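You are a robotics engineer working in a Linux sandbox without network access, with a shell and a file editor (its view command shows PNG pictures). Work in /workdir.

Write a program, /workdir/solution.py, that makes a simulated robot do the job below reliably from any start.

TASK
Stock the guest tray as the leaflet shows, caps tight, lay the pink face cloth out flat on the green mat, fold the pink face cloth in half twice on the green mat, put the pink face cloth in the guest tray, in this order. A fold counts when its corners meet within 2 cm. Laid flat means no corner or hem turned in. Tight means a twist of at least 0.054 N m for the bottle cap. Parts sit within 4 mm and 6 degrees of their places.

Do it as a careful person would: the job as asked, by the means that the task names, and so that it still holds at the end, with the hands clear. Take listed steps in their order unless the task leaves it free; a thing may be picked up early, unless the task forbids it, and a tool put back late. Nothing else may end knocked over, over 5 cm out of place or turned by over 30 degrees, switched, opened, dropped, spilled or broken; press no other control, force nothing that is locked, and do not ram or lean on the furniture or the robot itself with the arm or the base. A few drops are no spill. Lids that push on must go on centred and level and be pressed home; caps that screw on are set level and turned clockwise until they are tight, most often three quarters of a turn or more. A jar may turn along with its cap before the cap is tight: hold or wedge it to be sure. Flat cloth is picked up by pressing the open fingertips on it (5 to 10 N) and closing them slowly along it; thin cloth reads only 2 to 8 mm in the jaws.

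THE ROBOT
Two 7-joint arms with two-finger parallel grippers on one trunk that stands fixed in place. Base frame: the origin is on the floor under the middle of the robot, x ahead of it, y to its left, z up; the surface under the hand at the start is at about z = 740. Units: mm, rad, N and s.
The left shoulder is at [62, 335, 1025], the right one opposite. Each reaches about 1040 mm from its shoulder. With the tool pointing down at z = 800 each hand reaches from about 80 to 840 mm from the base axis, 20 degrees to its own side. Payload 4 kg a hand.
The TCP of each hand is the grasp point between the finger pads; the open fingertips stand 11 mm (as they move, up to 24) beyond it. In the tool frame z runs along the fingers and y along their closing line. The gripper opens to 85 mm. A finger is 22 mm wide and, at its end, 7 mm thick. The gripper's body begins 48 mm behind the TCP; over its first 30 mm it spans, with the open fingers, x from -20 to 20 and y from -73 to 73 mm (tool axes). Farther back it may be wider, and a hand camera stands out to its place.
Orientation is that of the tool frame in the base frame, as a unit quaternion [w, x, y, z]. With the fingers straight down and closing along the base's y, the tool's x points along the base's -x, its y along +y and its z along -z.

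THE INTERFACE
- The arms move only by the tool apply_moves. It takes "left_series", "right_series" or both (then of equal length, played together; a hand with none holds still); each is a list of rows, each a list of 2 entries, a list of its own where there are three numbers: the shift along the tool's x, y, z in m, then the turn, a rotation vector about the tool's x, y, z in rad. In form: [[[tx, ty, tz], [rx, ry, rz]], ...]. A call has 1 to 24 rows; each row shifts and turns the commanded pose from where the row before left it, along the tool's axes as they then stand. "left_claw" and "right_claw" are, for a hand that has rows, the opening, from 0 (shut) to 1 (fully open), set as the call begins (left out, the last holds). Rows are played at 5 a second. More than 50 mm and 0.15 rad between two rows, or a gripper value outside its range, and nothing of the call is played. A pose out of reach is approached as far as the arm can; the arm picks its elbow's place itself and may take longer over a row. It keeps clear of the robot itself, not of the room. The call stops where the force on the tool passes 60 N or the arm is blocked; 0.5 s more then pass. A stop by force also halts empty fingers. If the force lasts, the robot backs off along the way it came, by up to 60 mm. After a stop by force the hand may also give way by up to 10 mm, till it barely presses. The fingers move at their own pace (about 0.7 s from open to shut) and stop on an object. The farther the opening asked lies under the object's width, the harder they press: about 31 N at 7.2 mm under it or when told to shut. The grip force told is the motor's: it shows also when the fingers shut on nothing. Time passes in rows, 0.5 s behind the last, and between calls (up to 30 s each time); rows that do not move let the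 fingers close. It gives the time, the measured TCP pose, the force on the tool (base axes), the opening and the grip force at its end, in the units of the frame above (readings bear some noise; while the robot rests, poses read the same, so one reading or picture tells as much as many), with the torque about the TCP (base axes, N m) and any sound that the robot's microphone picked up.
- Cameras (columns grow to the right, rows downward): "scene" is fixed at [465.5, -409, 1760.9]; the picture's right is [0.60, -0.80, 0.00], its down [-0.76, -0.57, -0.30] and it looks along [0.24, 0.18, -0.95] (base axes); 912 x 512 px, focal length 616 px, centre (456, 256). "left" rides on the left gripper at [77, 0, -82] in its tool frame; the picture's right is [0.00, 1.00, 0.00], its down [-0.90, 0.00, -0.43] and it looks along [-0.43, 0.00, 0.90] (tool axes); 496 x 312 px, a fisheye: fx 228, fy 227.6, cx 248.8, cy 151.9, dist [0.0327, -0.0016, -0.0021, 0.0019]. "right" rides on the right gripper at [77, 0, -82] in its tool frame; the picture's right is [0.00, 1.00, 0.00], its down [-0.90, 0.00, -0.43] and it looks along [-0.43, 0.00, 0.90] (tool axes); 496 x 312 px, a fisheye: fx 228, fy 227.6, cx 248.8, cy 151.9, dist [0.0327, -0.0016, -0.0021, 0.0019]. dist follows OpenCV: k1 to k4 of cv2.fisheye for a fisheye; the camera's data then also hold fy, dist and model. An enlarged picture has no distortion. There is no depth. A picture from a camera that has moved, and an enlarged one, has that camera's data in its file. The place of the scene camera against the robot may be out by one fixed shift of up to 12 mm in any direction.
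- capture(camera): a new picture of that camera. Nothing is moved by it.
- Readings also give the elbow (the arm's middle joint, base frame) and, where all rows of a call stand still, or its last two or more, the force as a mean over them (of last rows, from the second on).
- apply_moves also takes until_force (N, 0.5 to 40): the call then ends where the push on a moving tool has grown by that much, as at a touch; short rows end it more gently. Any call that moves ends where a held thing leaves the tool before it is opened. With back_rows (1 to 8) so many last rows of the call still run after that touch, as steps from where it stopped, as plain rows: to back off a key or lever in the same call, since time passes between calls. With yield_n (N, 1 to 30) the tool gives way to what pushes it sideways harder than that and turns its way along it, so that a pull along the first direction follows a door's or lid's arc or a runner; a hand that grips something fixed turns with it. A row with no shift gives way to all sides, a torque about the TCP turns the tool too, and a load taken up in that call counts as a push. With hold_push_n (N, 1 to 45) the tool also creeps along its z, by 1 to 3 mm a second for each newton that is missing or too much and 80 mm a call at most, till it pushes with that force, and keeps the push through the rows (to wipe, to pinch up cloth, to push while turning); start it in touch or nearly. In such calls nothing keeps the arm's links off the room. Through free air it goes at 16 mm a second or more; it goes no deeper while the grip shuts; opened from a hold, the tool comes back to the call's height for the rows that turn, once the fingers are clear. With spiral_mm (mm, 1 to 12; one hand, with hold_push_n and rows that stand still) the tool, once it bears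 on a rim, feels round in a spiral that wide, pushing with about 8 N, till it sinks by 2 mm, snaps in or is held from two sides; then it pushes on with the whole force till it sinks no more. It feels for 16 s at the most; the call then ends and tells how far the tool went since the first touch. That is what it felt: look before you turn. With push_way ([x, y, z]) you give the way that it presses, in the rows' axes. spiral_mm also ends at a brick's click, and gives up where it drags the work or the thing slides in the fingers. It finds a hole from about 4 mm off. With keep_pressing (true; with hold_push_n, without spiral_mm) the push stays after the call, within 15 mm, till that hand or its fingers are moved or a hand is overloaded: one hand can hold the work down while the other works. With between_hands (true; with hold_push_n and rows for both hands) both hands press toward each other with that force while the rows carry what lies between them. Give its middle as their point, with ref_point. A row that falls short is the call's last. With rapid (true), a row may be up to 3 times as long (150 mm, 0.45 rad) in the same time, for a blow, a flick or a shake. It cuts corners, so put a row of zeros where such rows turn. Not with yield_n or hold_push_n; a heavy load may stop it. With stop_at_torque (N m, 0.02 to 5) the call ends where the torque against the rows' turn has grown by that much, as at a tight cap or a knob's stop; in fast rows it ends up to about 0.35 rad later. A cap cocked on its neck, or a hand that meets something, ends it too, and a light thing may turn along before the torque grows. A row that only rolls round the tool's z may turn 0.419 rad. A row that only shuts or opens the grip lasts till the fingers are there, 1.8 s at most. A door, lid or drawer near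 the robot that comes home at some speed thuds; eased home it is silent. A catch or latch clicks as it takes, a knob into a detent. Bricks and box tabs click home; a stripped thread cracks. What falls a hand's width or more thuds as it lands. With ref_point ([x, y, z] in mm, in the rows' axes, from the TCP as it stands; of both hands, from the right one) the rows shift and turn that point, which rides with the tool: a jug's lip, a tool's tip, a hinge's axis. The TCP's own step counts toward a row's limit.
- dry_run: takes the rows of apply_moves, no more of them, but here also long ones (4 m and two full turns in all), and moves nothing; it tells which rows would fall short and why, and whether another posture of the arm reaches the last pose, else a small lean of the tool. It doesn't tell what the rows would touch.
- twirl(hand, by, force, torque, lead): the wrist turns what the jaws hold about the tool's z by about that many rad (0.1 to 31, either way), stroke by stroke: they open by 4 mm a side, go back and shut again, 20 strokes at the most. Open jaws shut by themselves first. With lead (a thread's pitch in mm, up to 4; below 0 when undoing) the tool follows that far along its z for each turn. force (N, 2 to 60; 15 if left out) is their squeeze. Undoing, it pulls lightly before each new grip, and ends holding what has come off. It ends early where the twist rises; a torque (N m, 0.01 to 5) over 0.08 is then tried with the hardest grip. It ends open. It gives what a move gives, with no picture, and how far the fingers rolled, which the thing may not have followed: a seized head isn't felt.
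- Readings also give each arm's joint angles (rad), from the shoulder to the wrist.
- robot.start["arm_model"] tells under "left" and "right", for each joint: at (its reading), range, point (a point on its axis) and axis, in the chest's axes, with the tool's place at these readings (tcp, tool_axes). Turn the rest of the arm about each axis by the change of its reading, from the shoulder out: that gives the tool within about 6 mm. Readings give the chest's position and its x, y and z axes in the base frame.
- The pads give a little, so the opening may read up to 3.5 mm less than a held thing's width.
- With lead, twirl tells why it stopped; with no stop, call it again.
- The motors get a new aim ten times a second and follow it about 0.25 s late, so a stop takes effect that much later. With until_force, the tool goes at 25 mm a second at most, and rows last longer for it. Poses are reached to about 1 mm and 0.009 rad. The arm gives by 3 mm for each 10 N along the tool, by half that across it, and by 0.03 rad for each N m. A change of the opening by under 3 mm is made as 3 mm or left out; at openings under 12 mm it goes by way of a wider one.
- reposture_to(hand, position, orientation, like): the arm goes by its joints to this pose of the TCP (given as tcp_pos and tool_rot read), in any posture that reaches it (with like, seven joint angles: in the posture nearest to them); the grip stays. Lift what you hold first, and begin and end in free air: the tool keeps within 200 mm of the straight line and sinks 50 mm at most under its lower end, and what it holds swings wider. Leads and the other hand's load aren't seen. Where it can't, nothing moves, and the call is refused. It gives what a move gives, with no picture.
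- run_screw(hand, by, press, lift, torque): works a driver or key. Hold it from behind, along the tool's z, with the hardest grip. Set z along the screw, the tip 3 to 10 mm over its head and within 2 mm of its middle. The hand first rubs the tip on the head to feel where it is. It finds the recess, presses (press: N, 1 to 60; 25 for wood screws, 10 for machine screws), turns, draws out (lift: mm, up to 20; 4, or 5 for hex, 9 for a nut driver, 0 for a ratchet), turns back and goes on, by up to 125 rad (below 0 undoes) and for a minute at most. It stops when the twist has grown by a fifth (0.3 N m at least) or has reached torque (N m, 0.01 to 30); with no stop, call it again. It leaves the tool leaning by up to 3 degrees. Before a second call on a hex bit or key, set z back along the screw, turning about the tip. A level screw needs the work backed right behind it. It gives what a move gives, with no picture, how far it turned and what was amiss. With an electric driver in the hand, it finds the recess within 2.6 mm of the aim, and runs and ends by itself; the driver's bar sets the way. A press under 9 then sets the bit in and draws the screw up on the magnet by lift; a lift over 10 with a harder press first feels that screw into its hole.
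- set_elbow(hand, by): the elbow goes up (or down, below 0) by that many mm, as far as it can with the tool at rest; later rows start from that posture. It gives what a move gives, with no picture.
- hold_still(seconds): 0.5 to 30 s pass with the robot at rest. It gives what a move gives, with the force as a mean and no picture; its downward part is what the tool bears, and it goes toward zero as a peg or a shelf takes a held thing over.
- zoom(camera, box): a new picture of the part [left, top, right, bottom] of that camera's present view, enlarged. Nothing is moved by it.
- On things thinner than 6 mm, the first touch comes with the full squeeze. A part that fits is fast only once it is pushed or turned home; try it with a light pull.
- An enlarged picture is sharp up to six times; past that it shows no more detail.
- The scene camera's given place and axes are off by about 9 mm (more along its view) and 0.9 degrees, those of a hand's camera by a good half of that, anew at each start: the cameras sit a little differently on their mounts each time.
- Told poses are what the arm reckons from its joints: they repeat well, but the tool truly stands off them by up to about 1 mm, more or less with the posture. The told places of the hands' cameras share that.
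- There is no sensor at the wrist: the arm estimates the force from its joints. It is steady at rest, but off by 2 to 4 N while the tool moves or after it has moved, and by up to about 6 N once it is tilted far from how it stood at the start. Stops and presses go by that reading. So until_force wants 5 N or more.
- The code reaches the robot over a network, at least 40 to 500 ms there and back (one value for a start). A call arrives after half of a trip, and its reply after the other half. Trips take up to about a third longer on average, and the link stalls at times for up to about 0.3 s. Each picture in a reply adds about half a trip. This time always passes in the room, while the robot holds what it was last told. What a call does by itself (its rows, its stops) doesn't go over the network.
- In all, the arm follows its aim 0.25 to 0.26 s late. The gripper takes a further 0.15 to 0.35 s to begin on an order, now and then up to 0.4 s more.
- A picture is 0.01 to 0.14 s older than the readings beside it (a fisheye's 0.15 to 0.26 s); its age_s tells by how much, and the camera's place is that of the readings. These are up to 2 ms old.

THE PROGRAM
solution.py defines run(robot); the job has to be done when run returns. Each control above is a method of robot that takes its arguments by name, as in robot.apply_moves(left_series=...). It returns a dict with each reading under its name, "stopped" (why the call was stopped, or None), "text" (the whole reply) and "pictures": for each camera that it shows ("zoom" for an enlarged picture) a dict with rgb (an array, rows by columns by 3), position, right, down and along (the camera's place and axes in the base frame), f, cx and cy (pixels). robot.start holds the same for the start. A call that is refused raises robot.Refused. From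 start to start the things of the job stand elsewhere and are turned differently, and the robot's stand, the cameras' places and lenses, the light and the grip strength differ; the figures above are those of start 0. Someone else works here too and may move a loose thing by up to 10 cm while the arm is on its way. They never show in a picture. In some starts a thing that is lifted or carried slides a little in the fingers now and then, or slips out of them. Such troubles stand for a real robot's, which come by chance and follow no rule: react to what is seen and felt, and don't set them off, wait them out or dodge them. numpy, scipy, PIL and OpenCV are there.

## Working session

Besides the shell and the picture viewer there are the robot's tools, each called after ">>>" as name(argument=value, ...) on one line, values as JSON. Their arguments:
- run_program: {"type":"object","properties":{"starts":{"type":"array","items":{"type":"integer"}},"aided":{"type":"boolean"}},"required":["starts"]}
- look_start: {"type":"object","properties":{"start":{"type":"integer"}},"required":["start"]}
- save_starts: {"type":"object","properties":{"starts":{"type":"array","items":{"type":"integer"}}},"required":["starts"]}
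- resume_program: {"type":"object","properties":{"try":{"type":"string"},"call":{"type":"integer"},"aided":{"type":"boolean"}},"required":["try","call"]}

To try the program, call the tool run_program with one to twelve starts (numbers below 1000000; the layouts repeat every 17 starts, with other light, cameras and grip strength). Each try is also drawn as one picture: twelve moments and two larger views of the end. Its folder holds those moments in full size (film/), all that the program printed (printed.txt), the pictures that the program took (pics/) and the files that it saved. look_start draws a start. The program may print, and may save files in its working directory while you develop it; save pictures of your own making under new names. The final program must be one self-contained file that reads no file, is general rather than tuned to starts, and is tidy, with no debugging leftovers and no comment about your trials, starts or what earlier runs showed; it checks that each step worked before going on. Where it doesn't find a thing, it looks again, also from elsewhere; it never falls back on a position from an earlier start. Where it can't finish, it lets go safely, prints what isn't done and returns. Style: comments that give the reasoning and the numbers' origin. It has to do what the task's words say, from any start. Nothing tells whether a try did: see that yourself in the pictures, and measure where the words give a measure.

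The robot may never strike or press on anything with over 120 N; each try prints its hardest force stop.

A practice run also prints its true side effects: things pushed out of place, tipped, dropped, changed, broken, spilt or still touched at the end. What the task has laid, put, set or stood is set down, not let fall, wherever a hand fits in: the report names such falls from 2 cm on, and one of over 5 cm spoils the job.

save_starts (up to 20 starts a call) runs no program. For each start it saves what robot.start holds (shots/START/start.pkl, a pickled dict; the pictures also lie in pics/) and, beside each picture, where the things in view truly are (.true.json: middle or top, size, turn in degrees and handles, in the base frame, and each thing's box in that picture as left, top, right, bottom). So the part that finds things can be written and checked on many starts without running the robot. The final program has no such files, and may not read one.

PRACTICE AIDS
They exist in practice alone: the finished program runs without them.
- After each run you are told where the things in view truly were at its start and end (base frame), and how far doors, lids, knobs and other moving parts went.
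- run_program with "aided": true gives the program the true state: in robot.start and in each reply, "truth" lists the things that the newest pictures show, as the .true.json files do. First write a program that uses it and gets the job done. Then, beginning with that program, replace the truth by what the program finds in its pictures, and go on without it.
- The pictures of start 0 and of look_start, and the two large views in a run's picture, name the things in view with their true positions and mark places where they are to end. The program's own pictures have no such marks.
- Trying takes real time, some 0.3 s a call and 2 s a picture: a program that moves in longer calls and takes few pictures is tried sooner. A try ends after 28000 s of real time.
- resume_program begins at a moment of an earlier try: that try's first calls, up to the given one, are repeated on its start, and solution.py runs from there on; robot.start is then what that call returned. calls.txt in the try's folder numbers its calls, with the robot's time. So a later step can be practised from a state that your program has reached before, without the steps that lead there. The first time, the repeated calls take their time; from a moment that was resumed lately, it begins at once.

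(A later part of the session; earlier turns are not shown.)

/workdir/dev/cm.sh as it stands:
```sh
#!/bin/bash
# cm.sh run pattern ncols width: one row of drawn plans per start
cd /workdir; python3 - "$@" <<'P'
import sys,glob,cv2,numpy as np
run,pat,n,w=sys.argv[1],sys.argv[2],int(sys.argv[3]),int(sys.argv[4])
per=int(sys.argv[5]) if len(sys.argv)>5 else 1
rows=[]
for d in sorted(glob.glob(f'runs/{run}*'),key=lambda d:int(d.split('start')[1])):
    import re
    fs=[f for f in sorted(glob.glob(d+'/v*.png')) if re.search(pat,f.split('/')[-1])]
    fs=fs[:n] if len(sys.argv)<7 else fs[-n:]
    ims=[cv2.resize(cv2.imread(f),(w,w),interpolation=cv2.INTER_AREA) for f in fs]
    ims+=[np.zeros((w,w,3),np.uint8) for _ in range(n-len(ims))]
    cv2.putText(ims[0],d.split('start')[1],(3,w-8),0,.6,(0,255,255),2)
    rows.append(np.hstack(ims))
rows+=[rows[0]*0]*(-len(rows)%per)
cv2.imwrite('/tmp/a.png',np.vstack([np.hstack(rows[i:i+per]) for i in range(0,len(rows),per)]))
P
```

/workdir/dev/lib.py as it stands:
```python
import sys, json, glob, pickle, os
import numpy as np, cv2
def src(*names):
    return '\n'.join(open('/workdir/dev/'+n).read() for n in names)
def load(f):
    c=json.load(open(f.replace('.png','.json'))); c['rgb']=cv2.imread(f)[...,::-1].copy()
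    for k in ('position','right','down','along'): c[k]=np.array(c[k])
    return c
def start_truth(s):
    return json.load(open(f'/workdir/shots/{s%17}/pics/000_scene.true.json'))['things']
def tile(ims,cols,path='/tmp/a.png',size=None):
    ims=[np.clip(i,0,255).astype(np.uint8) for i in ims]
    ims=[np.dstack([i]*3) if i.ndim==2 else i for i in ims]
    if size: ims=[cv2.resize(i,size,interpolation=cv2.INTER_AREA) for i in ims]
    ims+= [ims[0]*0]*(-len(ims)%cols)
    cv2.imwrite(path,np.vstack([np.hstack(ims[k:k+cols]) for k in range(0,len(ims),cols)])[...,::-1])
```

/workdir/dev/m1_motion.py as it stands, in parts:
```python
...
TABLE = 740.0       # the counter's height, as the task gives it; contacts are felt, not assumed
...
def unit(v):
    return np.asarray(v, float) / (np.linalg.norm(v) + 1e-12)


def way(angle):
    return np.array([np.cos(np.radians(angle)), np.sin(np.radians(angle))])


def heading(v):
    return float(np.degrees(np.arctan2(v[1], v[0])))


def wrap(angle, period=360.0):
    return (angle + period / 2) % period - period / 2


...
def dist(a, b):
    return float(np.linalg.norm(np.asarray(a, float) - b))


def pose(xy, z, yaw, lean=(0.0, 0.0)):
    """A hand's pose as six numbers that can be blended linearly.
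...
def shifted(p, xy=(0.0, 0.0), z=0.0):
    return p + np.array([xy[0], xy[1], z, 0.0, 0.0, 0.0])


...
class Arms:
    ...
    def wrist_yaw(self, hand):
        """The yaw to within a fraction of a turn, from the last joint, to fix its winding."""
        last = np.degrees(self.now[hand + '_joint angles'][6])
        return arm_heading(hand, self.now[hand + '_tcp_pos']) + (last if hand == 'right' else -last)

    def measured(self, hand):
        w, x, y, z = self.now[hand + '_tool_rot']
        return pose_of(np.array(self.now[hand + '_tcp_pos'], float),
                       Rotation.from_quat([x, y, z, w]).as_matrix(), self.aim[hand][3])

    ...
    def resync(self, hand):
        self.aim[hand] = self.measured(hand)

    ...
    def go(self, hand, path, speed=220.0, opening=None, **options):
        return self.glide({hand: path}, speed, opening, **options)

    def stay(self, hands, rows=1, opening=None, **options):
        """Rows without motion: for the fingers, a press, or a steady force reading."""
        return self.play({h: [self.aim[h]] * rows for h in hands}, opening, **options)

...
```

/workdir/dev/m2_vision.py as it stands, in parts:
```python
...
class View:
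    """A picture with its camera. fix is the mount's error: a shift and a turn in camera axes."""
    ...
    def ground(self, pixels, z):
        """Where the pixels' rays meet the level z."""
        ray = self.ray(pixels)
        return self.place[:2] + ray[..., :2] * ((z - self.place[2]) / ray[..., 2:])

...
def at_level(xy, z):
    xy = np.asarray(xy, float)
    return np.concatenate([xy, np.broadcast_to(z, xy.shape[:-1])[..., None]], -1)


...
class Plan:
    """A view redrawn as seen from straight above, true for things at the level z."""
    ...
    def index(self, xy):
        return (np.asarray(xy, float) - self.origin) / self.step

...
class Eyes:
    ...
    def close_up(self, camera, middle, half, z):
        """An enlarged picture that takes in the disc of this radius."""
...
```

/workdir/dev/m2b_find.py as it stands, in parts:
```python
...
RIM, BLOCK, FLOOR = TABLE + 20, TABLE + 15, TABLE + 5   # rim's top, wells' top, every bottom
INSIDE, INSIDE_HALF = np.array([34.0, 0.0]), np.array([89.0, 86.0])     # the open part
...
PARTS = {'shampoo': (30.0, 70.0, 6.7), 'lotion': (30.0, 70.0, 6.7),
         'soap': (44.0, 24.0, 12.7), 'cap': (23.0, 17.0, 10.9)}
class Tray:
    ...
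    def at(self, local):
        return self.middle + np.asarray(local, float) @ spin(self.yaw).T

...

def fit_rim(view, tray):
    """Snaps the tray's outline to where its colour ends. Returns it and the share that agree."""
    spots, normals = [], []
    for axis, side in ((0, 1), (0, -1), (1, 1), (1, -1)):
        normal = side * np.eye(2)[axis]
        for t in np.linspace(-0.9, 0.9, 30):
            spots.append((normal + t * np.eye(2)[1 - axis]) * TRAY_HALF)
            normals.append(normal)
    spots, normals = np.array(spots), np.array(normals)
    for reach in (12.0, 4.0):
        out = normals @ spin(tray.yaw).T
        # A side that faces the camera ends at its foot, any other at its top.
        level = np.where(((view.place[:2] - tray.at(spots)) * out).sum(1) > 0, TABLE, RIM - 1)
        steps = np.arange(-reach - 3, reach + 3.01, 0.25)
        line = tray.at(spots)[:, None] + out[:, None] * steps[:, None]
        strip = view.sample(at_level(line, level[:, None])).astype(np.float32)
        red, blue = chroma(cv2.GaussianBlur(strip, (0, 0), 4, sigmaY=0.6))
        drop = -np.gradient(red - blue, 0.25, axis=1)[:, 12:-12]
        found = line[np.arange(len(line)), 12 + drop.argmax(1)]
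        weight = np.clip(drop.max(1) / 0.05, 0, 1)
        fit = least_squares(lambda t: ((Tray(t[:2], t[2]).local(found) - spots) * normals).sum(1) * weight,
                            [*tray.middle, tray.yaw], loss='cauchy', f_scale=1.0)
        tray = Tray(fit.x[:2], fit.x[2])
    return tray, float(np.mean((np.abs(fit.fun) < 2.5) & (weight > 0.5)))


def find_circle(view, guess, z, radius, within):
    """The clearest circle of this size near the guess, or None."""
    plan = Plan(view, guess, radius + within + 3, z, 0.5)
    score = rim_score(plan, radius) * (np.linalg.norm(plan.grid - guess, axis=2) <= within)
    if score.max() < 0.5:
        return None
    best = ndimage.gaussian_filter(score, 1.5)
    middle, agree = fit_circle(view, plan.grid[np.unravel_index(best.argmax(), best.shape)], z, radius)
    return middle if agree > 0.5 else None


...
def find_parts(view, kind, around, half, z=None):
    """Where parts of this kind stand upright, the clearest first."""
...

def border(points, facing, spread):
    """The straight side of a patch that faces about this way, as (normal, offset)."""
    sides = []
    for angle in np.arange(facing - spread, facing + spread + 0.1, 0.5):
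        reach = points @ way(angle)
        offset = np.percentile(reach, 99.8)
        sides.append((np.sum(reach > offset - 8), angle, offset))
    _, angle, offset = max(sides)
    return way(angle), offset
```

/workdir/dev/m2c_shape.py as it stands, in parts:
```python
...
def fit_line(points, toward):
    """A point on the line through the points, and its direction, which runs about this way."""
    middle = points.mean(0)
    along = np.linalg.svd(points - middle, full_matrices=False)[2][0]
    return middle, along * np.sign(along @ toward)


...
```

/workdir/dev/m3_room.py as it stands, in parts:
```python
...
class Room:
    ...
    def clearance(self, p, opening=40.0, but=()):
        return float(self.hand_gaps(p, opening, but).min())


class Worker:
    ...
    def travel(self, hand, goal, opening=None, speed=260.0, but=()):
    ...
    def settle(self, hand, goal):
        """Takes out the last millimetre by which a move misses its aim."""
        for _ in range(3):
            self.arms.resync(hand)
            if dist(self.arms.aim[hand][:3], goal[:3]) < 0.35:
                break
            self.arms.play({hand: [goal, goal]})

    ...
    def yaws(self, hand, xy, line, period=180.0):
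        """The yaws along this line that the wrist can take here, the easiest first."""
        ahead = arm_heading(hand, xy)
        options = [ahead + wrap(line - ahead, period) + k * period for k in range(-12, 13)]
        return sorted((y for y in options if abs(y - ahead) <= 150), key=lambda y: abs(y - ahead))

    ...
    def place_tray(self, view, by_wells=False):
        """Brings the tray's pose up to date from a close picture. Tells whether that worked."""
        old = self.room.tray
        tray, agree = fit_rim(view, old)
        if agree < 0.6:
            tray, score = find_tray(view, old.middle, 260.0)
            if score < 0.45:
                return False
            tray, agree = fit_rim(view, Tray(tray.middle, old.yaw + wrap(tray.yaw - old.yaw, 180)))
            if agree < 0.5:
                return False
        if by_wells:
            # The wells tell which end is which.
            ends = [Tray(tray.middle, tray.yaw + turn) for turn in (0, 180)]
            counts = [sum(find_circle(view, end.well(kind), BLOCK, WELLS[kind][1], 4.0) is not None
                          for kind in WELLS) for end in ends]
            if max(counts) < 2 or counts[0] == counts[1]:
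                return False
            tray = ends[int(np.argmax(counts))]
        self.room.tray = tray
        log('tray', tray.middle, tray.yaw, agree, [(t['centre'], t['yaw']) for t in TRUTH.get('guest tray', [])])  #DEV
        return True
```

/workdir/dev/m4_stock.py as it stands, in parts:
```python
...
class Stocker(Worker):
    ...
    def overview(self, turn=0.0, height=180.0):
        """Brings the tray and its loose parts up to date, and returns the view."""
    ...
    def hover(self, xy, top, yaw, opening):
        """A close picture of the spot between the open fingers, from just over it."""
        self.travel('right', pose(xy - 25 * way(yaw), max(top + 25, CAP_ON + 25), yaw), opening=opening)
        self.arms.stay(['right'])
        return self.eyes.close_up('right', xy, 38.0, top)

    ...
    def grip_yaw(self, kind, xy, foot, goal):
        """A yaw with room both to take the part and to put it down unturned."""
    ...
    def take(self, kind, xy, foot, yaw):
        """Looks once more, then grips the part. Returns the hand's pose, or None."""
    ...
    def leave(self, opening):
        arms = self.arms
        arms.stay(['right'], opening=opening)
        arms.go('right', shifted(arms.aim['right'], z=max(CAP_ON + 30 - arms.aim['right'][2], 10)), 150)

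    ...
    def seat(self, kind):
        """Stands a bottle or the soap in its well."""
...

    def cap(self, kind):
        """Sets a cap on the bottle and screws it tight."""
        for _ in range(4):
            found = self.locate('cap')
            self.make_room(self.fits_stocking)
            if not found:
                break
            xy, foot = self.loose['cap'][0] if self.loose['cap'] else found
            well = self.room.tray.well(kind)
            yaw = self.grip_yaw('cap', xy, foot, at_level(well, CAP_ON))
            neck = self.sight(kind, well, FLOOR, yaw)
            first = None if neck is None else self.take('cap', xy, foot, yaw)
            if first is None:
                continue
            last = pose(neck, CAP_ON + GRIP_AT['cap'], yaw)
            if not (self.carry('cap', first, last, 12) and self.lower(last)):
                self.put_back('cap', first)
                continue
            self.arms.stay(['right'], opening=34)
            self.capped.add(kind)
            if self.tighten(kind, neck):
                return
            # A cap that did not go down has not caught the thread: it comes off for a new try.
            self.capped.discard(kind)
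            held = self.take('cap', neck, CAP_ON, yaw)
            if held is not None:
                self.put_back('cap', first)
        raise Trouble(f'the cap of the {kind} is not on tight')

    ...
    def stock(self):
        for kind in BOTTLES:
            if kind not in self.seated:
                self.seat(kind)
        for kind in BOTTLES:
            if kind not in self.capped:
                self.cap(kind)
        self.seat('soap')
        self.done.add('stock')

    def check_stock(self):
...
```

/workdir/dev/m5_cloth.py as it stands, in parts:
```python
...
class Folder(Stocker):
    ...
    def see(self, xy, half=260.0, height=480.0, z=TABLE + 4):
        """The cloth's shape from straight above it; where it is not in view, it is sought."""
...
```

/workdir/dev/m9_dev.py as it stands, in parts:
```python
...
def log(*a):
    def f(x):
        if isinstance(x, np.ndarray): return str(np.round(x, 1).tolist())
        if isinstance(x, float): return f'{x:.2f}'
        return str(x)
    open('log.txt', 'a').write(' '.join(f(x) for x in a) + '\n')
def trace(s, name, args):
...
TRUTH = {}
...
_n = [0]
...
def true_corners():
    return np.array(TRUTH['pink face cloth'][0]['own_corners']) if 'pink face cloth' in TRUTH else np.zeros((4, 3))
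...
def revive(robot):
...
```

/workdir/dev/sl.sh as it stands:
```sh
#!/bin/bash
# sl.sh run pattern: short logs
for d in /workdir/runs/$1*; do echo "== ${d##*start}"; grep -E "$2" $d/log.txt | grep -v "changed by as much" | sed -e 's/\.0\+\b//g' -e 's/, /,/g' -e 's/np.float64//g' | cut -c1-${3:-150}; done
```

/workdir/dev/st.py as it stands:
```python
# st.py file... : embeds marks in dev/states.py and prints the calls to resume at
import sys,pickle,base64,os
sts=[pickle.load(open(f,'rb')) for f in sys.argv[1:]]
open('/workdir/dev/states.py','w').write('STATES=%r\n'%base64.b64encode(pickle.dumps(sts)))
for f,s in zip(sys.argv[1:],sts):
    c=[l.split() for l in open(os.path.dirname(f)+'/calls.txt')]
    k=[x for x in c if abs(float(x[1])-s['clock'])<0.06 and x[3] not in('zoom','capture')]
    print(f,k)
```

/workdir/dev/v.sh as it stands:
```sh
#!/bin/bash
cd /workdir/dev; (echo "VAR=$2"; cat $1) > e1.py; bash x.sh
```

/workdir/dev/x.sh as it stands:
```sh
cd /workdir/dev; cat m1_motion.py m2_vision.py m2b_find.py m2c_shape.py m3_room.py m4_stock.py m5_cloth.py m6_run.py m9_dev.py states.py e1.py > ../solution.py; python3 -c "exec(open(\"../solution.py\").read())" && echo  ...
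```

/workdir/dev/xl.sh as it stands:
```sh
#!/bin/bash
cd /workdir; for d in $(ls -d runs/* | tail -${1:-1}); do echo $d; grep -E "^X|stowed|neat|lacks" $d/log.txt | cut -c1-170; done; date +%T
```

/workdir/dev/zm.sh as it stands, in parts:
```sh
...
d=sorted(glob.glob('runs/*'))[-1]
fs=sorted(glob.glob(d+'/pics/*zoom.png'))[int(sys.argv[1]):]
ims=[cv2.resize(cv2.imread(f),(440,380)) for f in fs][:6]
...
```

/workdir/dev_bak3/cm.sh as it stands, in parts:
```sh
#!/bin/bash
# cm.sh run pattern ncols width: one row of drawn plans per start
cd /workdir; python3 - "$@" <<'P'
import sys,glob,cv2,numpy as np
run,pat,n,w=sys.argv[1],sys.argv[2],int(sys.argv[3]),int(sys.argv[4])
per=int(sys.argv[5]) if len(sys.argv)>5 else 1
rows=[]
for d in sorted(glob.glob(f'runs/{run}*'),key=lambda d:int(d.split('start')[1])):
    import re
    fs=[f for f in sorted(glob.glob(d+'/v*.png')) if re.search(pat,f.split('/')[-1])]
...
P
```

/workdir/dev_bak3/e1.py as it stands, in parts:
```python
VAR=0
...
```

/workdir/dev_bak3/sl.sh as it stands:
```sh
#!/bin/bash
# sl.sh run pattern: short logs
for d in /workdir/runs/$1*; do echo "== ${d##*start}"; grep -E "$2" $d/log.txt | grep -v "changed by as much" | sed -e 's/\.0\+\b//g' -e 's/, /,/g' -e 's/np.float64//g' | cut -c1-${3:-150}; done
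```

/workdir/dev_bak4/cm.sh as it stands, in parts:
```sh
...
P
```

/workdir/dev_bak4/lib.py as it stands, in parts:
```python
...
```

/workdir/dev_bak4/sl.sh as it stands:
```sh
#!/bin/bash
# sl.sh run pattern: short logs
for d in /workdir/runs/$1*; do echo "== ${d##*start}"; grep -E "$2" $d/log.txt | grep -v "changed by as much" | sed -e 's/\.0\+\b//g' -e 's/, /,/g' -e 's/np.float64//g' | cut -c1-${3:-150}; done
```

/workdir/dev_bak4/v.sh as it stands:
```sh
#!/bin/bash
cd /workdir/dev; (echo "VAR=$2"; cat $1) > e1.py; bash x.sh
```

View /tmp/a.png

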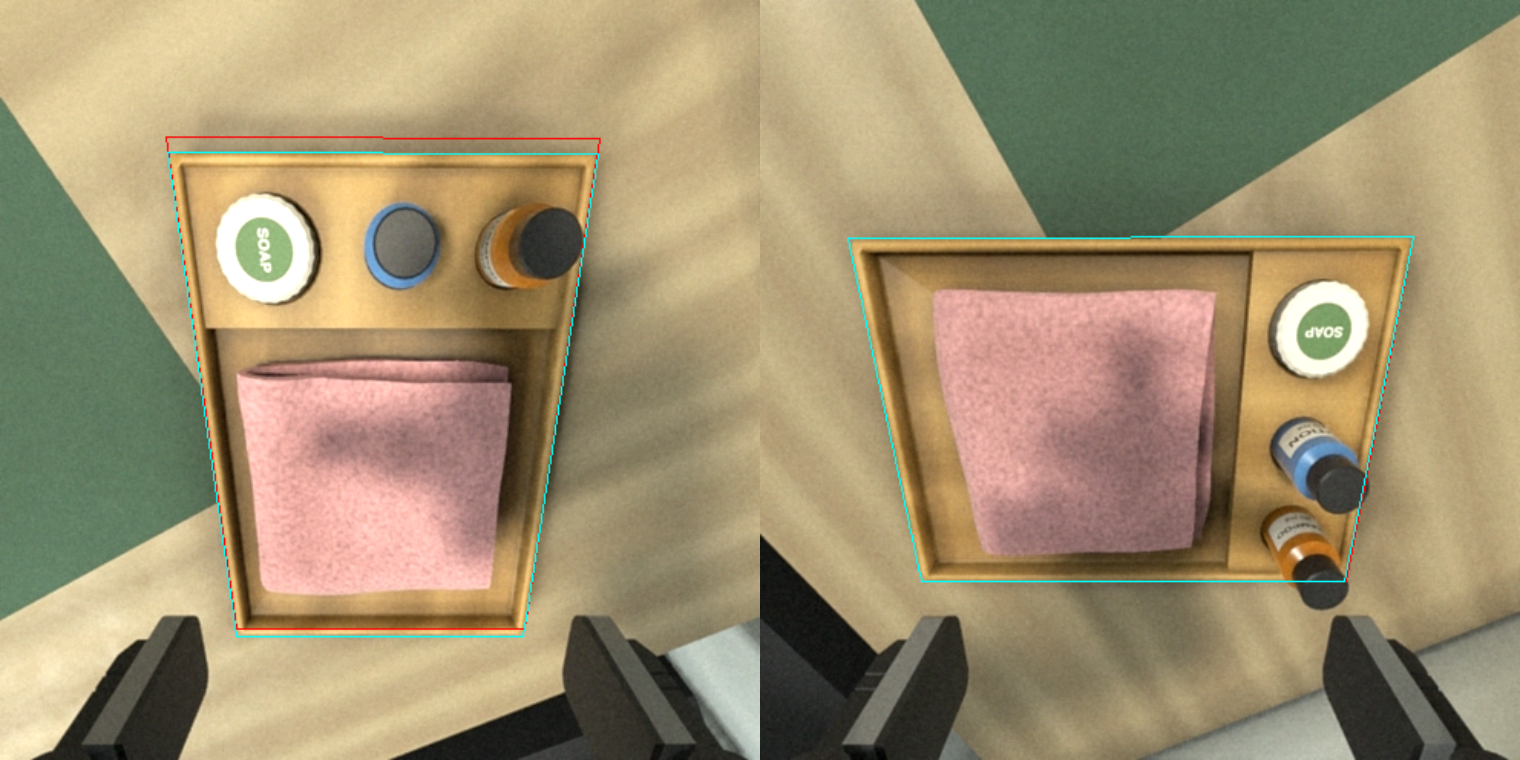

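```bash
cd /workdir; cat > /tmp/s3.py <<'E'
import sys,re; sys.path.insert(0,'/workdir/dev')
from lib import *
code=src('m1_motion.py','m2_vision.py','m2b_find.py'); exec(code); old=fit_rim
fn=code[code.index('def fit_rim'):code.index('def find_circle')]
variants={'old':old}
for name,lim in (('c15',.15),('c22',.22),('c30',.3)):
    exec(fn.replace("-np.gradient(red - blue, 0.25, axis=1)",f"-np.gradient(np.minimum(red - blue, (red - blue)[:, -6:].mean(1, keepdims=True) + {lim}), 0.25, axis=1)")); variants[name]=fit_rim
def fixof(d):
    l=[x for x in open(d+'/log.txt') if x.startswith('fix')][0]
    return np.array(json.loads(l[l.index('['):l.index(']')+1]))/10
ends={290:(464,-375,-163),296:(533,-354,96),297:(485,-411,-170),298:(543,-321,-172),299:(483,-404,103),302:(490,-388,55),303:(451,-355,151),305:(486,-413,-127),272:(532,-298,71),283:(554,-533,124)}
rng=np.random.default_rng(0); res={k:[] for k in variants}
for d in sorted(glob.glob('/workdir/runs/05[47]_*')):
    s=int(d.split('start')[1]); fix=fixof(d)
    t=[t for t in start_truth(s) if t['name']=='guest tray'][0]
    vs=[View(load(f),fix) for f in sorted(glob.glob(d+'/pics/*zoom.png'))]
    vs=[v for v in vs if 990<v.place[2]<1110]
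    items=[(v,(*t['centre'][:2],t['yaw'])) for v in vs[:5]]+([(v,ends[s]) for v in vs[-(4 if s==303 else 1):]] if s in ends else [])
    for v,tr in items:
        for _ in range(3):
            g=Tray(np.array(tr[:2])+rng.uniform(-6,6,2),tr[2]+rng.uniform(-1.5,1.5))
            for k,f in variants.items():
                o,a=f(v,g); res[k].append((dist(o.middle,tr[:2]),abs(o.yaw-tr[2]),a))
for k,r in res.items():
    r=np.array(r); print(k,len(r),'dist',np.percentile(r[:,0],[50,90,99,100]).round(1),'n>3',(r[:,0]>3).sum(),'yaw',r[:,1].max().round(1),'agree',np.percentile(r[:,2],[0,5,50]).round(2))
E
python3 /tmp/s3.py
```

```text
old 219 dist [1.2 3.9 5.8 6. ] n>3 29 yaw 1.0 agree [0.45 0.61 0.78]
c15 219 dist [0.9 2.  2.5 3.5] n>3 1 yaw 1.3 agree [0.68 0.77 0.97]
c22 219 dist [0.9 1.7 2.1 2.9] n>3 0 yaw 1.2 agree [0.74 0.88 0.99]
c30 219 dist [0.9 1.6 2.2 2.2] n>3 0 yaw 1.4 agree [0.65 0.86 0.98]
```

```bash
cd /workdir; python3 - <<'E'
s=open('dev/m2b_find.py').read()
old="        drop = -np.gradient(red - blue, 0.25, axis=1)[:, 12:-12]\n"
new='''        # The rim is 0.25 or more warmer than what lies beyond it; steps further in must not count.
        warm = np.minimum(red - blue, (red - blue)[:, -6:].mean(1, keepdims=True) + 0.25)
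        drop = -np.gradient(warm, 0.25, axis=1)[:, 12:-12]
'''
assert old in s
s=s.replace(old,new)
old="def border(points"
new='''def find_lettering(view, xy):
    """The heading, to within a half turn, of the white word on the soap's label."""
    _, height, radius = PARTS['soap']
    plan = Plan(view, xy, radius, FLOOR + height, 0.2)
    disc = np.linalg.norm(plan.grid - xy, axis=2) < radius - 1.5
    ink = disc & (plan.grey > np.percentile(plan.grey[disc], [50, 98]).mean())
    return heading(fit_line(plan.grid[ink], way(0))[1])


def border(points'''
s=s.replace(old,new)
open('dev/m2b_find.py','w').write(s)
E
cat > /tmp/s4.py <<'E'
import sys,re; sys.path.insert(0,'/workdir/dev')
from lib import *
exec(src('m1_motion.py','m2_vision.py','m2b_find.py','m2c_shape.py'))
def fixof(d):
    l=[x for x in open(d+'/log.txt') if x.startswith('fix')][0]
    return np.array(json.loads(l[l.index('['):l.index(']')+1]))/10
for d in sorted(glob.glob('/workdir/runs/05[47]_*')):
    s=int(d.split('start')[1]); fix=fixof(d)
    t=[t for t in start_truth(s) if t['name']=='guest tray'][0]; out=[]
    for f in sorted(glob.glob(d+'/pics/*zoom.png')):
        v=View(load(f),fix)
        if v.place[2]>945: continue
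        g=v.ground(np.array(v.rgb.shape[1::-1])/2,FLOOR+24)
        ps=find_parts(v,'soap',g,20.)
        if ps: out.append(round(wrap(find_lettering(v,ps[0])-t['yaw'],180),1))
    print(s,out)
E
python3 /tmp/s4.py; python3 dev/st.py runs/057_start305/mark_stow*.pkl;  tail -12 runs/057_start305/calls.txt
```

```text
272 []
274 []
275 [0.2, 0.7]
283 [2.1, 2.3]
290 [1.4, 1.4]
296 [1.9, 2.2]
297 [1.5, 1.8]
298 [1.5, -1.9]
299 [2.2, 1.9]
302 [1.3, 2.9]
303 [1.6, 1.5]
305 [0.7, -5.6]
runs/057_start305/mark_stow_700.pkl [['445', '699.6', 's', 'apply_moves']]
469 738.3 s apply_moves
470 741.3 s apply_moves
471 742.1 s apply_moves
472 742.2 s zoom
473 743.4 s apply_moves
474 745.0 s apply_moves
475 745.8 s apply_moves
476 745.9 s zoom
477 748.4 s apply_moves
478 749.2 s apply_moves
479 749.3 s zoom
480 752.5 s apply_moves
```

```bash
cd /workdir; python3 - <<'E'
s=open('dev/m2b_find.py').read()
s=s.replace("    return heading(fit_line(plan.grid[ink], way(0))[1])\n","    return heading(fit_line(plan.grid[ink], way(0))[1]) - 1.6     # the letters' ink slants by this much\n")
open('dev/m2b_find.py','w').write(s)
s=open('dev/m4_stock.py').read()
old="    def cap(self, kind):"
new='''    def square_soap(self):
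        """Turns the soap in its well till its word runs along the tray, as it did when it came."""
        tray, (width, tall, _) = self.room.tray, PARTS['soap']
        well = tray.well('soap')
        yaw = self.grip_yaw('soap', well, FLOOR, at_level(well, FLOOR))
        for _ in range(6):
            view = self.hover(well, FLOOR + tall, yaw, width + 15)
            found = find_parts(view, 'soap', well, 34.0)
            off = wrap(find_lettering(view, found[0]) - tray.yaw, 180) if found else 0.0
            log(' soap off', off)  #DEV
            if abs(off) < 3:
                return
            grip = self.take('soap', found[0], FLOOR, yaw + np.clip(off, -20, 20))     # the bottles leave this much room
            if grip is not None:
                self.arms.go('right', pose(grip, grip[2], yaw))
                self.leave(width + 8)

    def cap(self, kind):'''
s=s.replace(old,new)
s=s.replace("        self.seat('soap')\n        self.done.add('stock')","        self.seat('soap')\n        self.square_soap()\n        self.done.add('stock')")
open('dev/m4_stock.py','w').write(s)
E
grep -n "square_soap" dev/m4_stock.py
cat > dev/e_pat.py <<'E'
def report(w, tag):
    shape = w.see(w.room.tray.at(INSIDE), 180.0, 360.0, FLOOR + 12)
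    c = true_corners(); c = c[np.argsort(c[:, 2])]; d = np.linalg.norm(c[:, None, :2] - c[:, :2], axis=2)
    log('X', tag, c, 'spread', d.max(), 'top', TRUTH['pink face cloth'][0]['top_z'])
    return shape, c
def side_pic(w, c):
    w.travel('right', pose(c[0, :2] + 10 * unit(c[0, :2] - w.room.tray.at(INSIDE)), TABLE + 110, w.yaws('right', c[0], heading(c[0, :2] - w.room.tray.at(INSIDE)), 360)[0]), 85)
    w.arms.stay(['right']); v = w.eyes.close_up('right', c[0], 60, FLOOR + 15); _n[0] += 1; cv2.imwrite(f'v{_n[0]:03d}_snap.png', v.rgb[..., ::-1])
def run(robot):
    w, _ = revive(robot); a = w.arms; w.done = {'stock'}
    LIMIT[0] = robot.start['clock'] + 300
    a.aim['right'] = pose((0, 0), 0, a.wrist_yaw('right')); a.resync('right'); a.resync('left'); a.adrift = set()
    try:
        w.overview()
        if VAR == 0: w.square_soap()
        shape, c = report(w, 'before')
        corner = c[:, :2].mean(0); out = unit(corner - shape.middle)
        yaw = w.yaws('right', corner, heading(out))[0]
        if VAR == 0:
            for inside, force in ((22, 3), (22, 7), (50, 7), (90, 7)):
                p = pose(corner - inside * out, FLOOR + 18, yaw)
                w.travel('right', shifted(p, z=35), 0)
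                a.go('right', p, 25, until_force=8); a.stay(['right'], 4, hold_push_n=force); log('X at', a.measured('right')[2] - FLOOR)
                a.go('right', shifted(a.aim['right'], z=45), 60)
                shape, c = report(w, f'pat {inside} {force}')
    except Trouble as e: print(e)
E
bash dev/v.sh e_pat.py 0
```

```text
299:    def square_soap(self):
408:        self.square_soap()
430:        self.square_soap()
built
```

>>> resume_program(try="057_start305", call=475, aided=true)

```text
start 305: the program ran to its end; ended at 857 s after 100 calls; force stops 0; side effects: none; picture: runs/058_start305/film.png
truly, at the start (base frame, mm): guest tray middle [482.0, -415.0, 750.0], turned -126.0 degrees; little shampoo bottle middle [470.0, -509.0, 780.0], turned -126.0 degrees; little lotion bottle middle [529.0, -429.0, 780.0], turned -126.0 degrees; round soap middle [403.0, -453.0, 757.0], turned -126.0 degrees; bottle cap middle [465.0, -438.0, 753.0], turned -126.0 degrees; bottle cap middle [454.0, -369.0, 753.0], turned -126.0 degrees; pink face cloth middle [749.0, -421.0, 762.0], its own corners [[758.0, -341.0, 744.0], [696.0, -420.0, 743.0], [755.0, -561.0, 743.0], [831.0, -351.0, 744.0]], 33% lying open; green mat top [640.0, -115.0, 740.0], turned -90.0 degrees; guest tray inside top [462.0, -442.0, 745.0], turned -126.0 degrees; yellow t-shirt middle [624.0, 155.0, 763.0], its own corners (two of the hem, then the upper outer ends) [[535.0, 135.0, 742.0], [605.0, 76.0, 755.0], [679.0, 67.0, 751.0], [589.0, 256.0, 741.0]], the middle of its top edge [731.0, 122.0, 754.0], 24% lying open
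truly, at the end (base frame, mm): guest tray middle [486.0, -413.0, 750.0], turned -127.0 degrees; little shampoo bottle middle [590.0, -375.0, 780.0], turned -125.0 degrees; little lotion bottle middle [549.0, -344.0, 780.0], turned -127.0 degrees; round soap middle [500.0, -308.0, 757.0], turned -134.0 degrees; bottle cap middle [590.0, -375.0, 814.0], turned 55.0 degrees; bottle cap middle [549.0, -344.0, 814.0], turned 53.0 degrees; pink face cloth middle [464.0, -432.0, 758.0], its own corners [[558.0, -420.0, 753.0], [558.0, -425.0, 759.0], [552.0, -432.0, 772.0], [549.0, -428.0, 748.0]], 26% lying open; green mat top [640.0, -115.0, 740.0], turned -90.0 degrees; guest tray inside top [466.0, -440.0, 745.0], turned -127.0 degrees; folded blue t-shirt middle [611.0, 394.0, 770.0], turned -89.0 degrees; folded blue t-shirt middle [607.0, 387.0, 750.0], turned -91.0 degrees; yellow t-shirt middle [624.0, 155.0, 763.0], its own corners (two of the hem, then the upper outer ends) [[535.0, 135.0, 742.0], [605.0, 76.0, 755.0], [679.0, 67.0, 751.0], [589.0, 256.0, 741.0]], the middle of its top edge [731.0, 122.0, 754.0], 24% lying open
```

```bash
cd /workdir; bash dev/sl.sh 058 '^X|soap|tray|!' 170; sed -e 's/, /,/g' -e 's/\.0\b//g' runs/058_start305/trace.txt | cut -c1-150 | sed -n '3,24p'; bash dev/cm.sh 058 cloth 5 380
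```

```text
== 305
tray [487.1,-413.3] 233.06 1 [([486,-413,750],-127)]
 soap off -6.49
 sight soap [-0.2,-0]
 soap off -6.70
 sight soap [0.2,-0]
 soap off -6.56
 sight soap [-0,-0]
 soap off -6.66
 sight soap [0,0]
 soap off -6.59
 sight soap [0.2,-0.1]
 soap off -6.56
 sight soap [-0.3,0.3]
X before [[548,-427,748],[556,-420,751],[556,-424,758],[550,-429,780]] spread 10.82 top 780
X at 16
X pat 22 3 [[549,-427,748],[558,-420,752],[558,-424,759],[551,-431,772]] spread 13.04 top 778
X at 12.60
X pat 22 7 [[549,-427,748],[558,-420,753],[559,-424,759],[552,-432,772]] spread 13.42 top 778
X at 14
X pat 50 7 [[549,-427,748],[558,-420,753],[558,-424,759],[552,-432,772]] spread 13.42 top 779
X at 13.60
X pat 90 7 [[549,-428,748],[558,-420,753],[558,-425,759],[552,-432,772]] spread 13.42 top 779
[1431/751.8] apply r [484.9,-327.8,833.7,53.1,-0.1,0.1] F [-0.1,-0.2,0.3] Tz 0.15 w 59.1 0.1 E [265,-316,1392]  
[1433/752.6] apply r [484.7,-327.9,834.1,53.1,0,0] F [-0.1,-0.2,0.5] Tz 0.15 w 59.1 0 E [265,-316,1392]  
[1435/753.6] apply r [482.5,-327.4,833.8,46.7,-0,0.1] F [-0.6,-0.6,-0.3] Tz 0.1 w 59.1 0 E [264,-312,1393]  
[1437/754.4] apply r [482.6,-327.3,833.8,46.7,0,0] F [-0.6,-0.8,-0.3] Tz 0.1 w 59.1 0 E [264,-312,1393]  
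[1440/756.2] apply r [499.2,-308.8,777.2,46.7,0,0] F [0.8,-0.9,0.2] Tz 0.11 w 59.1 0.2 E [310,-302,1362]  
[1443/757.4] apply r [499.7,-308.3,776.8,46.7,0.2,-0.2] F [0.2,-1.2,0.7] Tz 0.05 w 59.1 0.1 E [310,-301,1362] {'until_force': 8} ["stopped in row 3 (r
[1445/758.2] apply r [499.8,-308.3,776.8,46.7,0.2,-0.2] F [0.3,-1.3,1.2] Tz 0.04 w 59.1 0.1 E [310,-301,1362]  
[1448/759.8] apply r [499.6,-308.6,839.6,46.7,0.2,-0.1] F [0.2,-0.7,-0.4] Tz -0.02 w 59.1 0 E [270,-304,1389]  
[1450/761.2] apply r [485.5,-328.1,834,53.1,-0.3,-0.2] F [-0.4,-0.7,-0.2] Tz 0.15 w 59.1 0.2 E [267,-318,1391]  
[1451/762] apply r [485.3,-328,834.1,53.1,-0.3,-0.2] F [-0.4,-0.7,-0.3] Tz 0.14 w 59.1 0.1 E [266,-318,1391]  
[1454/763] apply r [483.2,-326.8,834.2,46.5,-0.4,-0] F [-0.4,-0.7,-0.2] Tz 0.02 w 59.1 0.1 E [265,-314,1392]  
[1455/763.8] apply r [483.2,-326.9,834.3,46.5,-0.4,-0] F [-0.4,-0.8,-0.1] Tz 0.01 w 59.1 0 E [265,-314,1392]  
[1458/765.6] apply r [500.5,-308.8,777.1,46.7,-0.2,-0.2] F [-1.3,-0.6,2.2] Tz 0.17 w 59.1 0.2 E [312,-303,1361]  
[1461/766.9] apply r [500.8,-309.2,776.8,46.7,0.2,-0.4] F [0.2,-0.4,1.7] Tz 0.15 w 59.1 0.1 E [311,-303,1362] {'until_force': 8} ["stopped in row 4 (r
[1463/767.7] apply r [500.9,-309.1,777,46.5,0.1,-0.3] F [0.3,-0.5,1.2] Tz 0.13 w 59.1 0.1 E [311,-303,1362]  
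[1465/769.3] apply r [500.7,-309.2,839.5,46.7,0.1,-0.2] F [0.3,-0.9,-0.8] Tz -0.17 w 59.1 0 E [271,-307,1388]  
[1467/770.7] apply r [484.4,-327.9,834.2,52.7,-0.2,0.1] F [0.4,-0.5,0] Tz 0.2 w 59.1 0.1 E [265,-322,1392]  
[1468/771.5] apply r [484.5,-327.8,834.2,52.7,-0.2,0.1] F [0.6,-0.6,0] Tz 0.19 w 59.1 0.2 E [265,-322,1392]  
[1471/772.5] apply r [483,-326.8,834.2,46.2,-0.1,0.2] F [-0.2,-0.6,0.5] Tz 0.1 w 59.1 0.1 E [264,-317,1393]  
[1472/773.3] apply r [483.1,-326.8,834,46.2,-0.1,0.2] F [-0.2,-0.6,0.6] Tz 0.1 w 59.1 0.1 E [264,-317,1392]  
[1476/775.1] apply r [500.7,-308.4,777.4,46.2,-0,0.1] F [0.3,-0.9,1.7] Tz 0.11 w 59.1 0.7 E [311,-307,1362]  
[1478/776.3] apply r [500.5,-308.7,777.1,46.2,0,0] F [-0.7,-0.5,1.4] Tz -0.03 w 59.1 0 E [311,-307,1362] {'until_force': 8} ["stopped in row 3 (right 
```

View /tmp/a.png

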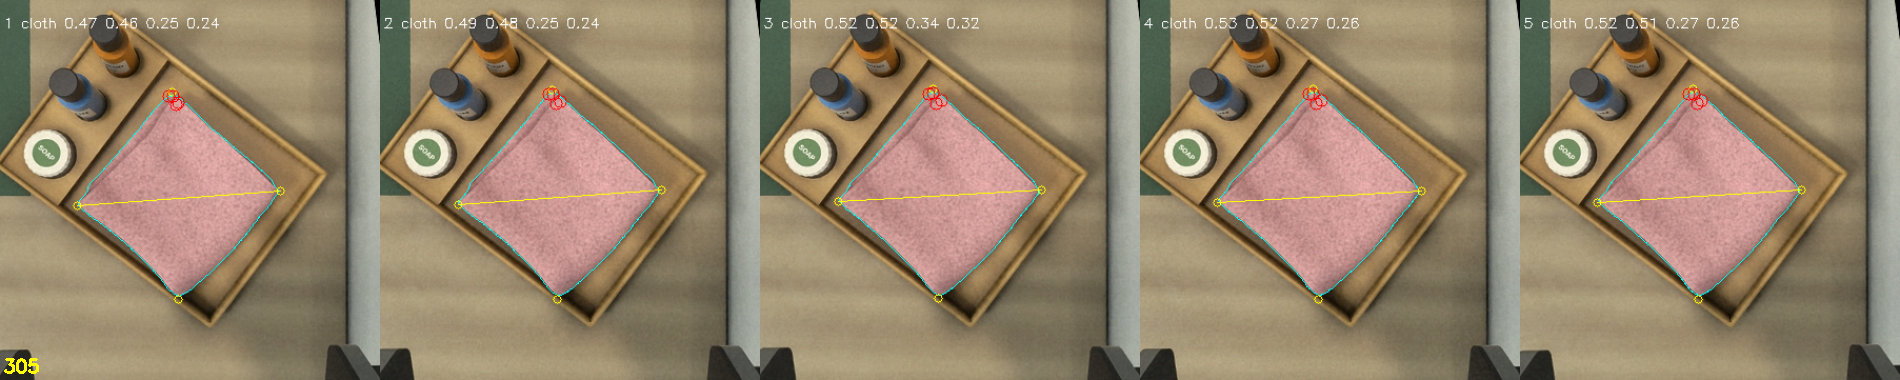

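```bash
cd /workdir; python3 - <<'E'
s=open('dev/m4_stock.py').read()
old=s[s.index("    def square_soap(self):"):s.index("    def cap(self, kind):")]
new='''    def square_soap(self):
        """Turns the soap in its well till its word runs along the tray, as it did when it came."""
        arms, tray, (width, tall, _) = self.arms, self.room.tray, PARTS['soap']
        well, opening, level = tray.well('soap'), width + 8, FLOOR + 14     # the open tips stay over the rim
        yaw = max(self.yaws('right', well, tray.yaw + 90),
                  key=lambda y: min(self.room.clearance(pose(well, level, y), opening, [well]), 6.0))
        for _ in range(8):
            view = self.hover(well, FLOOR + tall, yaw, opening)
            found = find_parts(view, 'soap', well, 34.0)
            off = wrap(find_lettering(view, found[0]) - tray.yaw, 180) if found else 0.0
            log(' soap off', off)  #DEV
            if abs(off) < 3:
                return
            grip = pose(found[0], level, yaw + np.clip(off, -15, 15))       # the bottle beside it leaves this much room
            arms.go('right', [shifted(grip, z=arms.aim['right'][2] - 5 - level), shifted(grip, z=18)], 150)
            if not arms.go('right', grip, 25, until_force=8):
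                self.settle('right', grip)
                arms.stay(['right'], opening=0)
                arms.go('right', pose(grip, level, yaw))
            self.leave(opening)

'''
s=s.replace(old,new)
open('dev/m4_stock.py','w').write(s)
E
cat > /tmp/tz.py <<'E'
import glob,re,numpy as np
rows=[]
for d in sorted(glob.glob('/workdir/runs/046*')+glob.glob('/workdir/runs/05[47]*')):
    L=open(d+'/trace.txt').read().split('\n'); strokes=[]; cur=None
    for l in L:
        if 'keep_pressing' in l:
            m=re.search(r"r \[(.*?)\] F \[(.*?)\] Tz (\S+) w (\S+) (\S+) .*'hold_push_n': ([\d.]+)",l)
            p=[float(x) for x in m[1].split(',')]; F=[float(x) for x in m[2].split(',')]
            if cur is None: cur=[]; strokes.append(cur)
            cur.append((p[3],F[2],float(m[3]),float(m[6]),p[2]))
        else: cur=None
    print(d[14:],' | '.join('P%.0f '%s[0][3]+' '.join('%.2f'%c[2] for c in s[1:]) for s in strokes))
    if len(strokes)==8:
        for k in (0,4): rows.append([[c[2] for c in s[1:]][0] for s in strokes[k:k+4]]+[[c[2] for c in s[1:]][-1] for s in strokes[k:k+4]]+[strokes[k+2][1][1],strokes[k+2][-1][1],strokes[k+3][-1][1]])
r=np.array(rows); print(len(r)); print('first call of strokes 1-4',r[:,:4].mean(0).round(3),(r[:,:4].std(0)/len(r)**.5).round(3)); print('last call',r[:,4:8].mean(0).round(3),(r[:,4:8].std(0)/len(r)**.5).round(3)); print('Fz',r[:,8:].mean(0))
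E
python3 /tmp/tz.py
```

```text
046_start241 P16 0.06 -0.03 | P16 0.12 0.08 | P16 0.17 0.13 | P5 0.02 | P16 0.13 0.06 | P16 0.05 0.12 | P16 0.16 0.03 | P5 0.08
046_start242 P12 0.21 -0.09 | P12 -0.04 0.15 | P12 0.07 -0.01 | P5 0.09 | P12 0.04 0.10 | P12 0.14 0.03 | P12 0.20 0.21 | P5 0.12
046_start243 P16 0.15 0.00 | P16 0.05 0.00 | P16 0.07 0.07 | P5 0.15 | P16 -0.12 -0.08 | P16 -0.05 -0.02 | P16 0.05 0.01 | P5 -0.03
046_start244 P16 0.02 0.02 | P16 -0.06 0.06 | P16 0.08 -0.03 | P5 0.05 | P16 0.07 0.06 | P16 -0.04 0.02 | P16 0.10 -0.17 | P5 -0.14
054_start272 P15 -0.05 0.09 | P15 0.01 0.12 | P15 0.10 0.12 | P5 0.01 | P15 -0.08 0.00 | P15 0.07 -0.07 | P15 0.24 0.09 | P5 0.12
054_start274 P13 0.10 0.05 | P13 0.12 0.25 | P13 0.22 0.11 | P5 0.13 | P13 0.00 0.02 | P13 0.01 0.25 | P13 0.02 0.13 | P5 0.17
054_start275 P16 0.13 0.11 | P16 0.03 0.12 | P16 0.15 0.14 | P5 0.20 | P16 -0.03 0.03 | P16 -0.04 0.12 | P16 0.00 0.12 | P5 0.03
054_start283 P16 -0.11 -0.15 | P16 -0.08 -0.02 | P16 -0.09 -0.07 | P5 -0.18 | P16 -0.16 -0.25 | P16 -0.04 -0.07 | P16 -0.07 -0.04 | P5 -0.06
057_start290 P16 0.03 0.16 | P16 0.08 0.14 | P16 0.12 0.21 | P5 0.00 | P16 0.17 0.09 | P16 0.07 0.17 | P16 -0.02 -0.04 | P5 0.10
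057_start296 P16 0.03 0.07 | P16 0.06 0.25 | P16 0.17 0.13 | P5 0.10 | P16 0.03 0.21 | P16 0.06 0.23 | P16 0.35 0.18 | P5 0.07
057_start297 P12 -0.08 0.10 | P12 0.01 0.11 | P12 0.03 0.12 | P5 0.10 | P12 0.15 0.04 | P12 0.10 0.26 | P12 0.19 0.05 | P5 0.04
057_start298 P16 0.10 -0.02 | P16 -0.02 0.18 | P16 0.07 0.04 | P5 -0.03 | P16 -0.01 -0.06 | P16 0.09 0.19 | P16 0.11 0.07 | P5 0.05
057_start299 P16 0.19 0.03 | P16 0.06 0.19 | P16 0.29 0.17 | P5 0.09 | P16 0.18 0.07 | P16 0.12 0.11 | P16 0.17 0.29 | P5 0.11
057_start302 P16 0.21 0.03 | P16 0.08 0.23 | P16 0.34 0.14 | P5 0.14 | P16 0.20 0.22 | P16 0.05 0.19 | P16 0.17 0.19 | P5 -0.11
057_start303 P16 0.02 0.08 | P16 0.06 0.03 | P16 0.21 -0.05 | P5 0.20 | P16 0.12 0.10 | P16 0.01 0.18 | P16 0.09 0.13 | P5 -0.04
057_start305 P16 0.01 0.06 | P16 0.12 0.08 | P16 0.24 0.12 | P5 0.06 | P16 -0.08 0.00 | P16 0.03 0.17 | P16 0.17 0.12 | P5 0.01
32
first call of strokes 1-4 [0.051 0.038 0.13  0.052] [0.018 0.011 0.018 0.016]
last call [0.035 0.12  0.085 0.052] [0.016 0.017 0.017 0.016]
Fz [15.00625 15.4625   4.86875]
```

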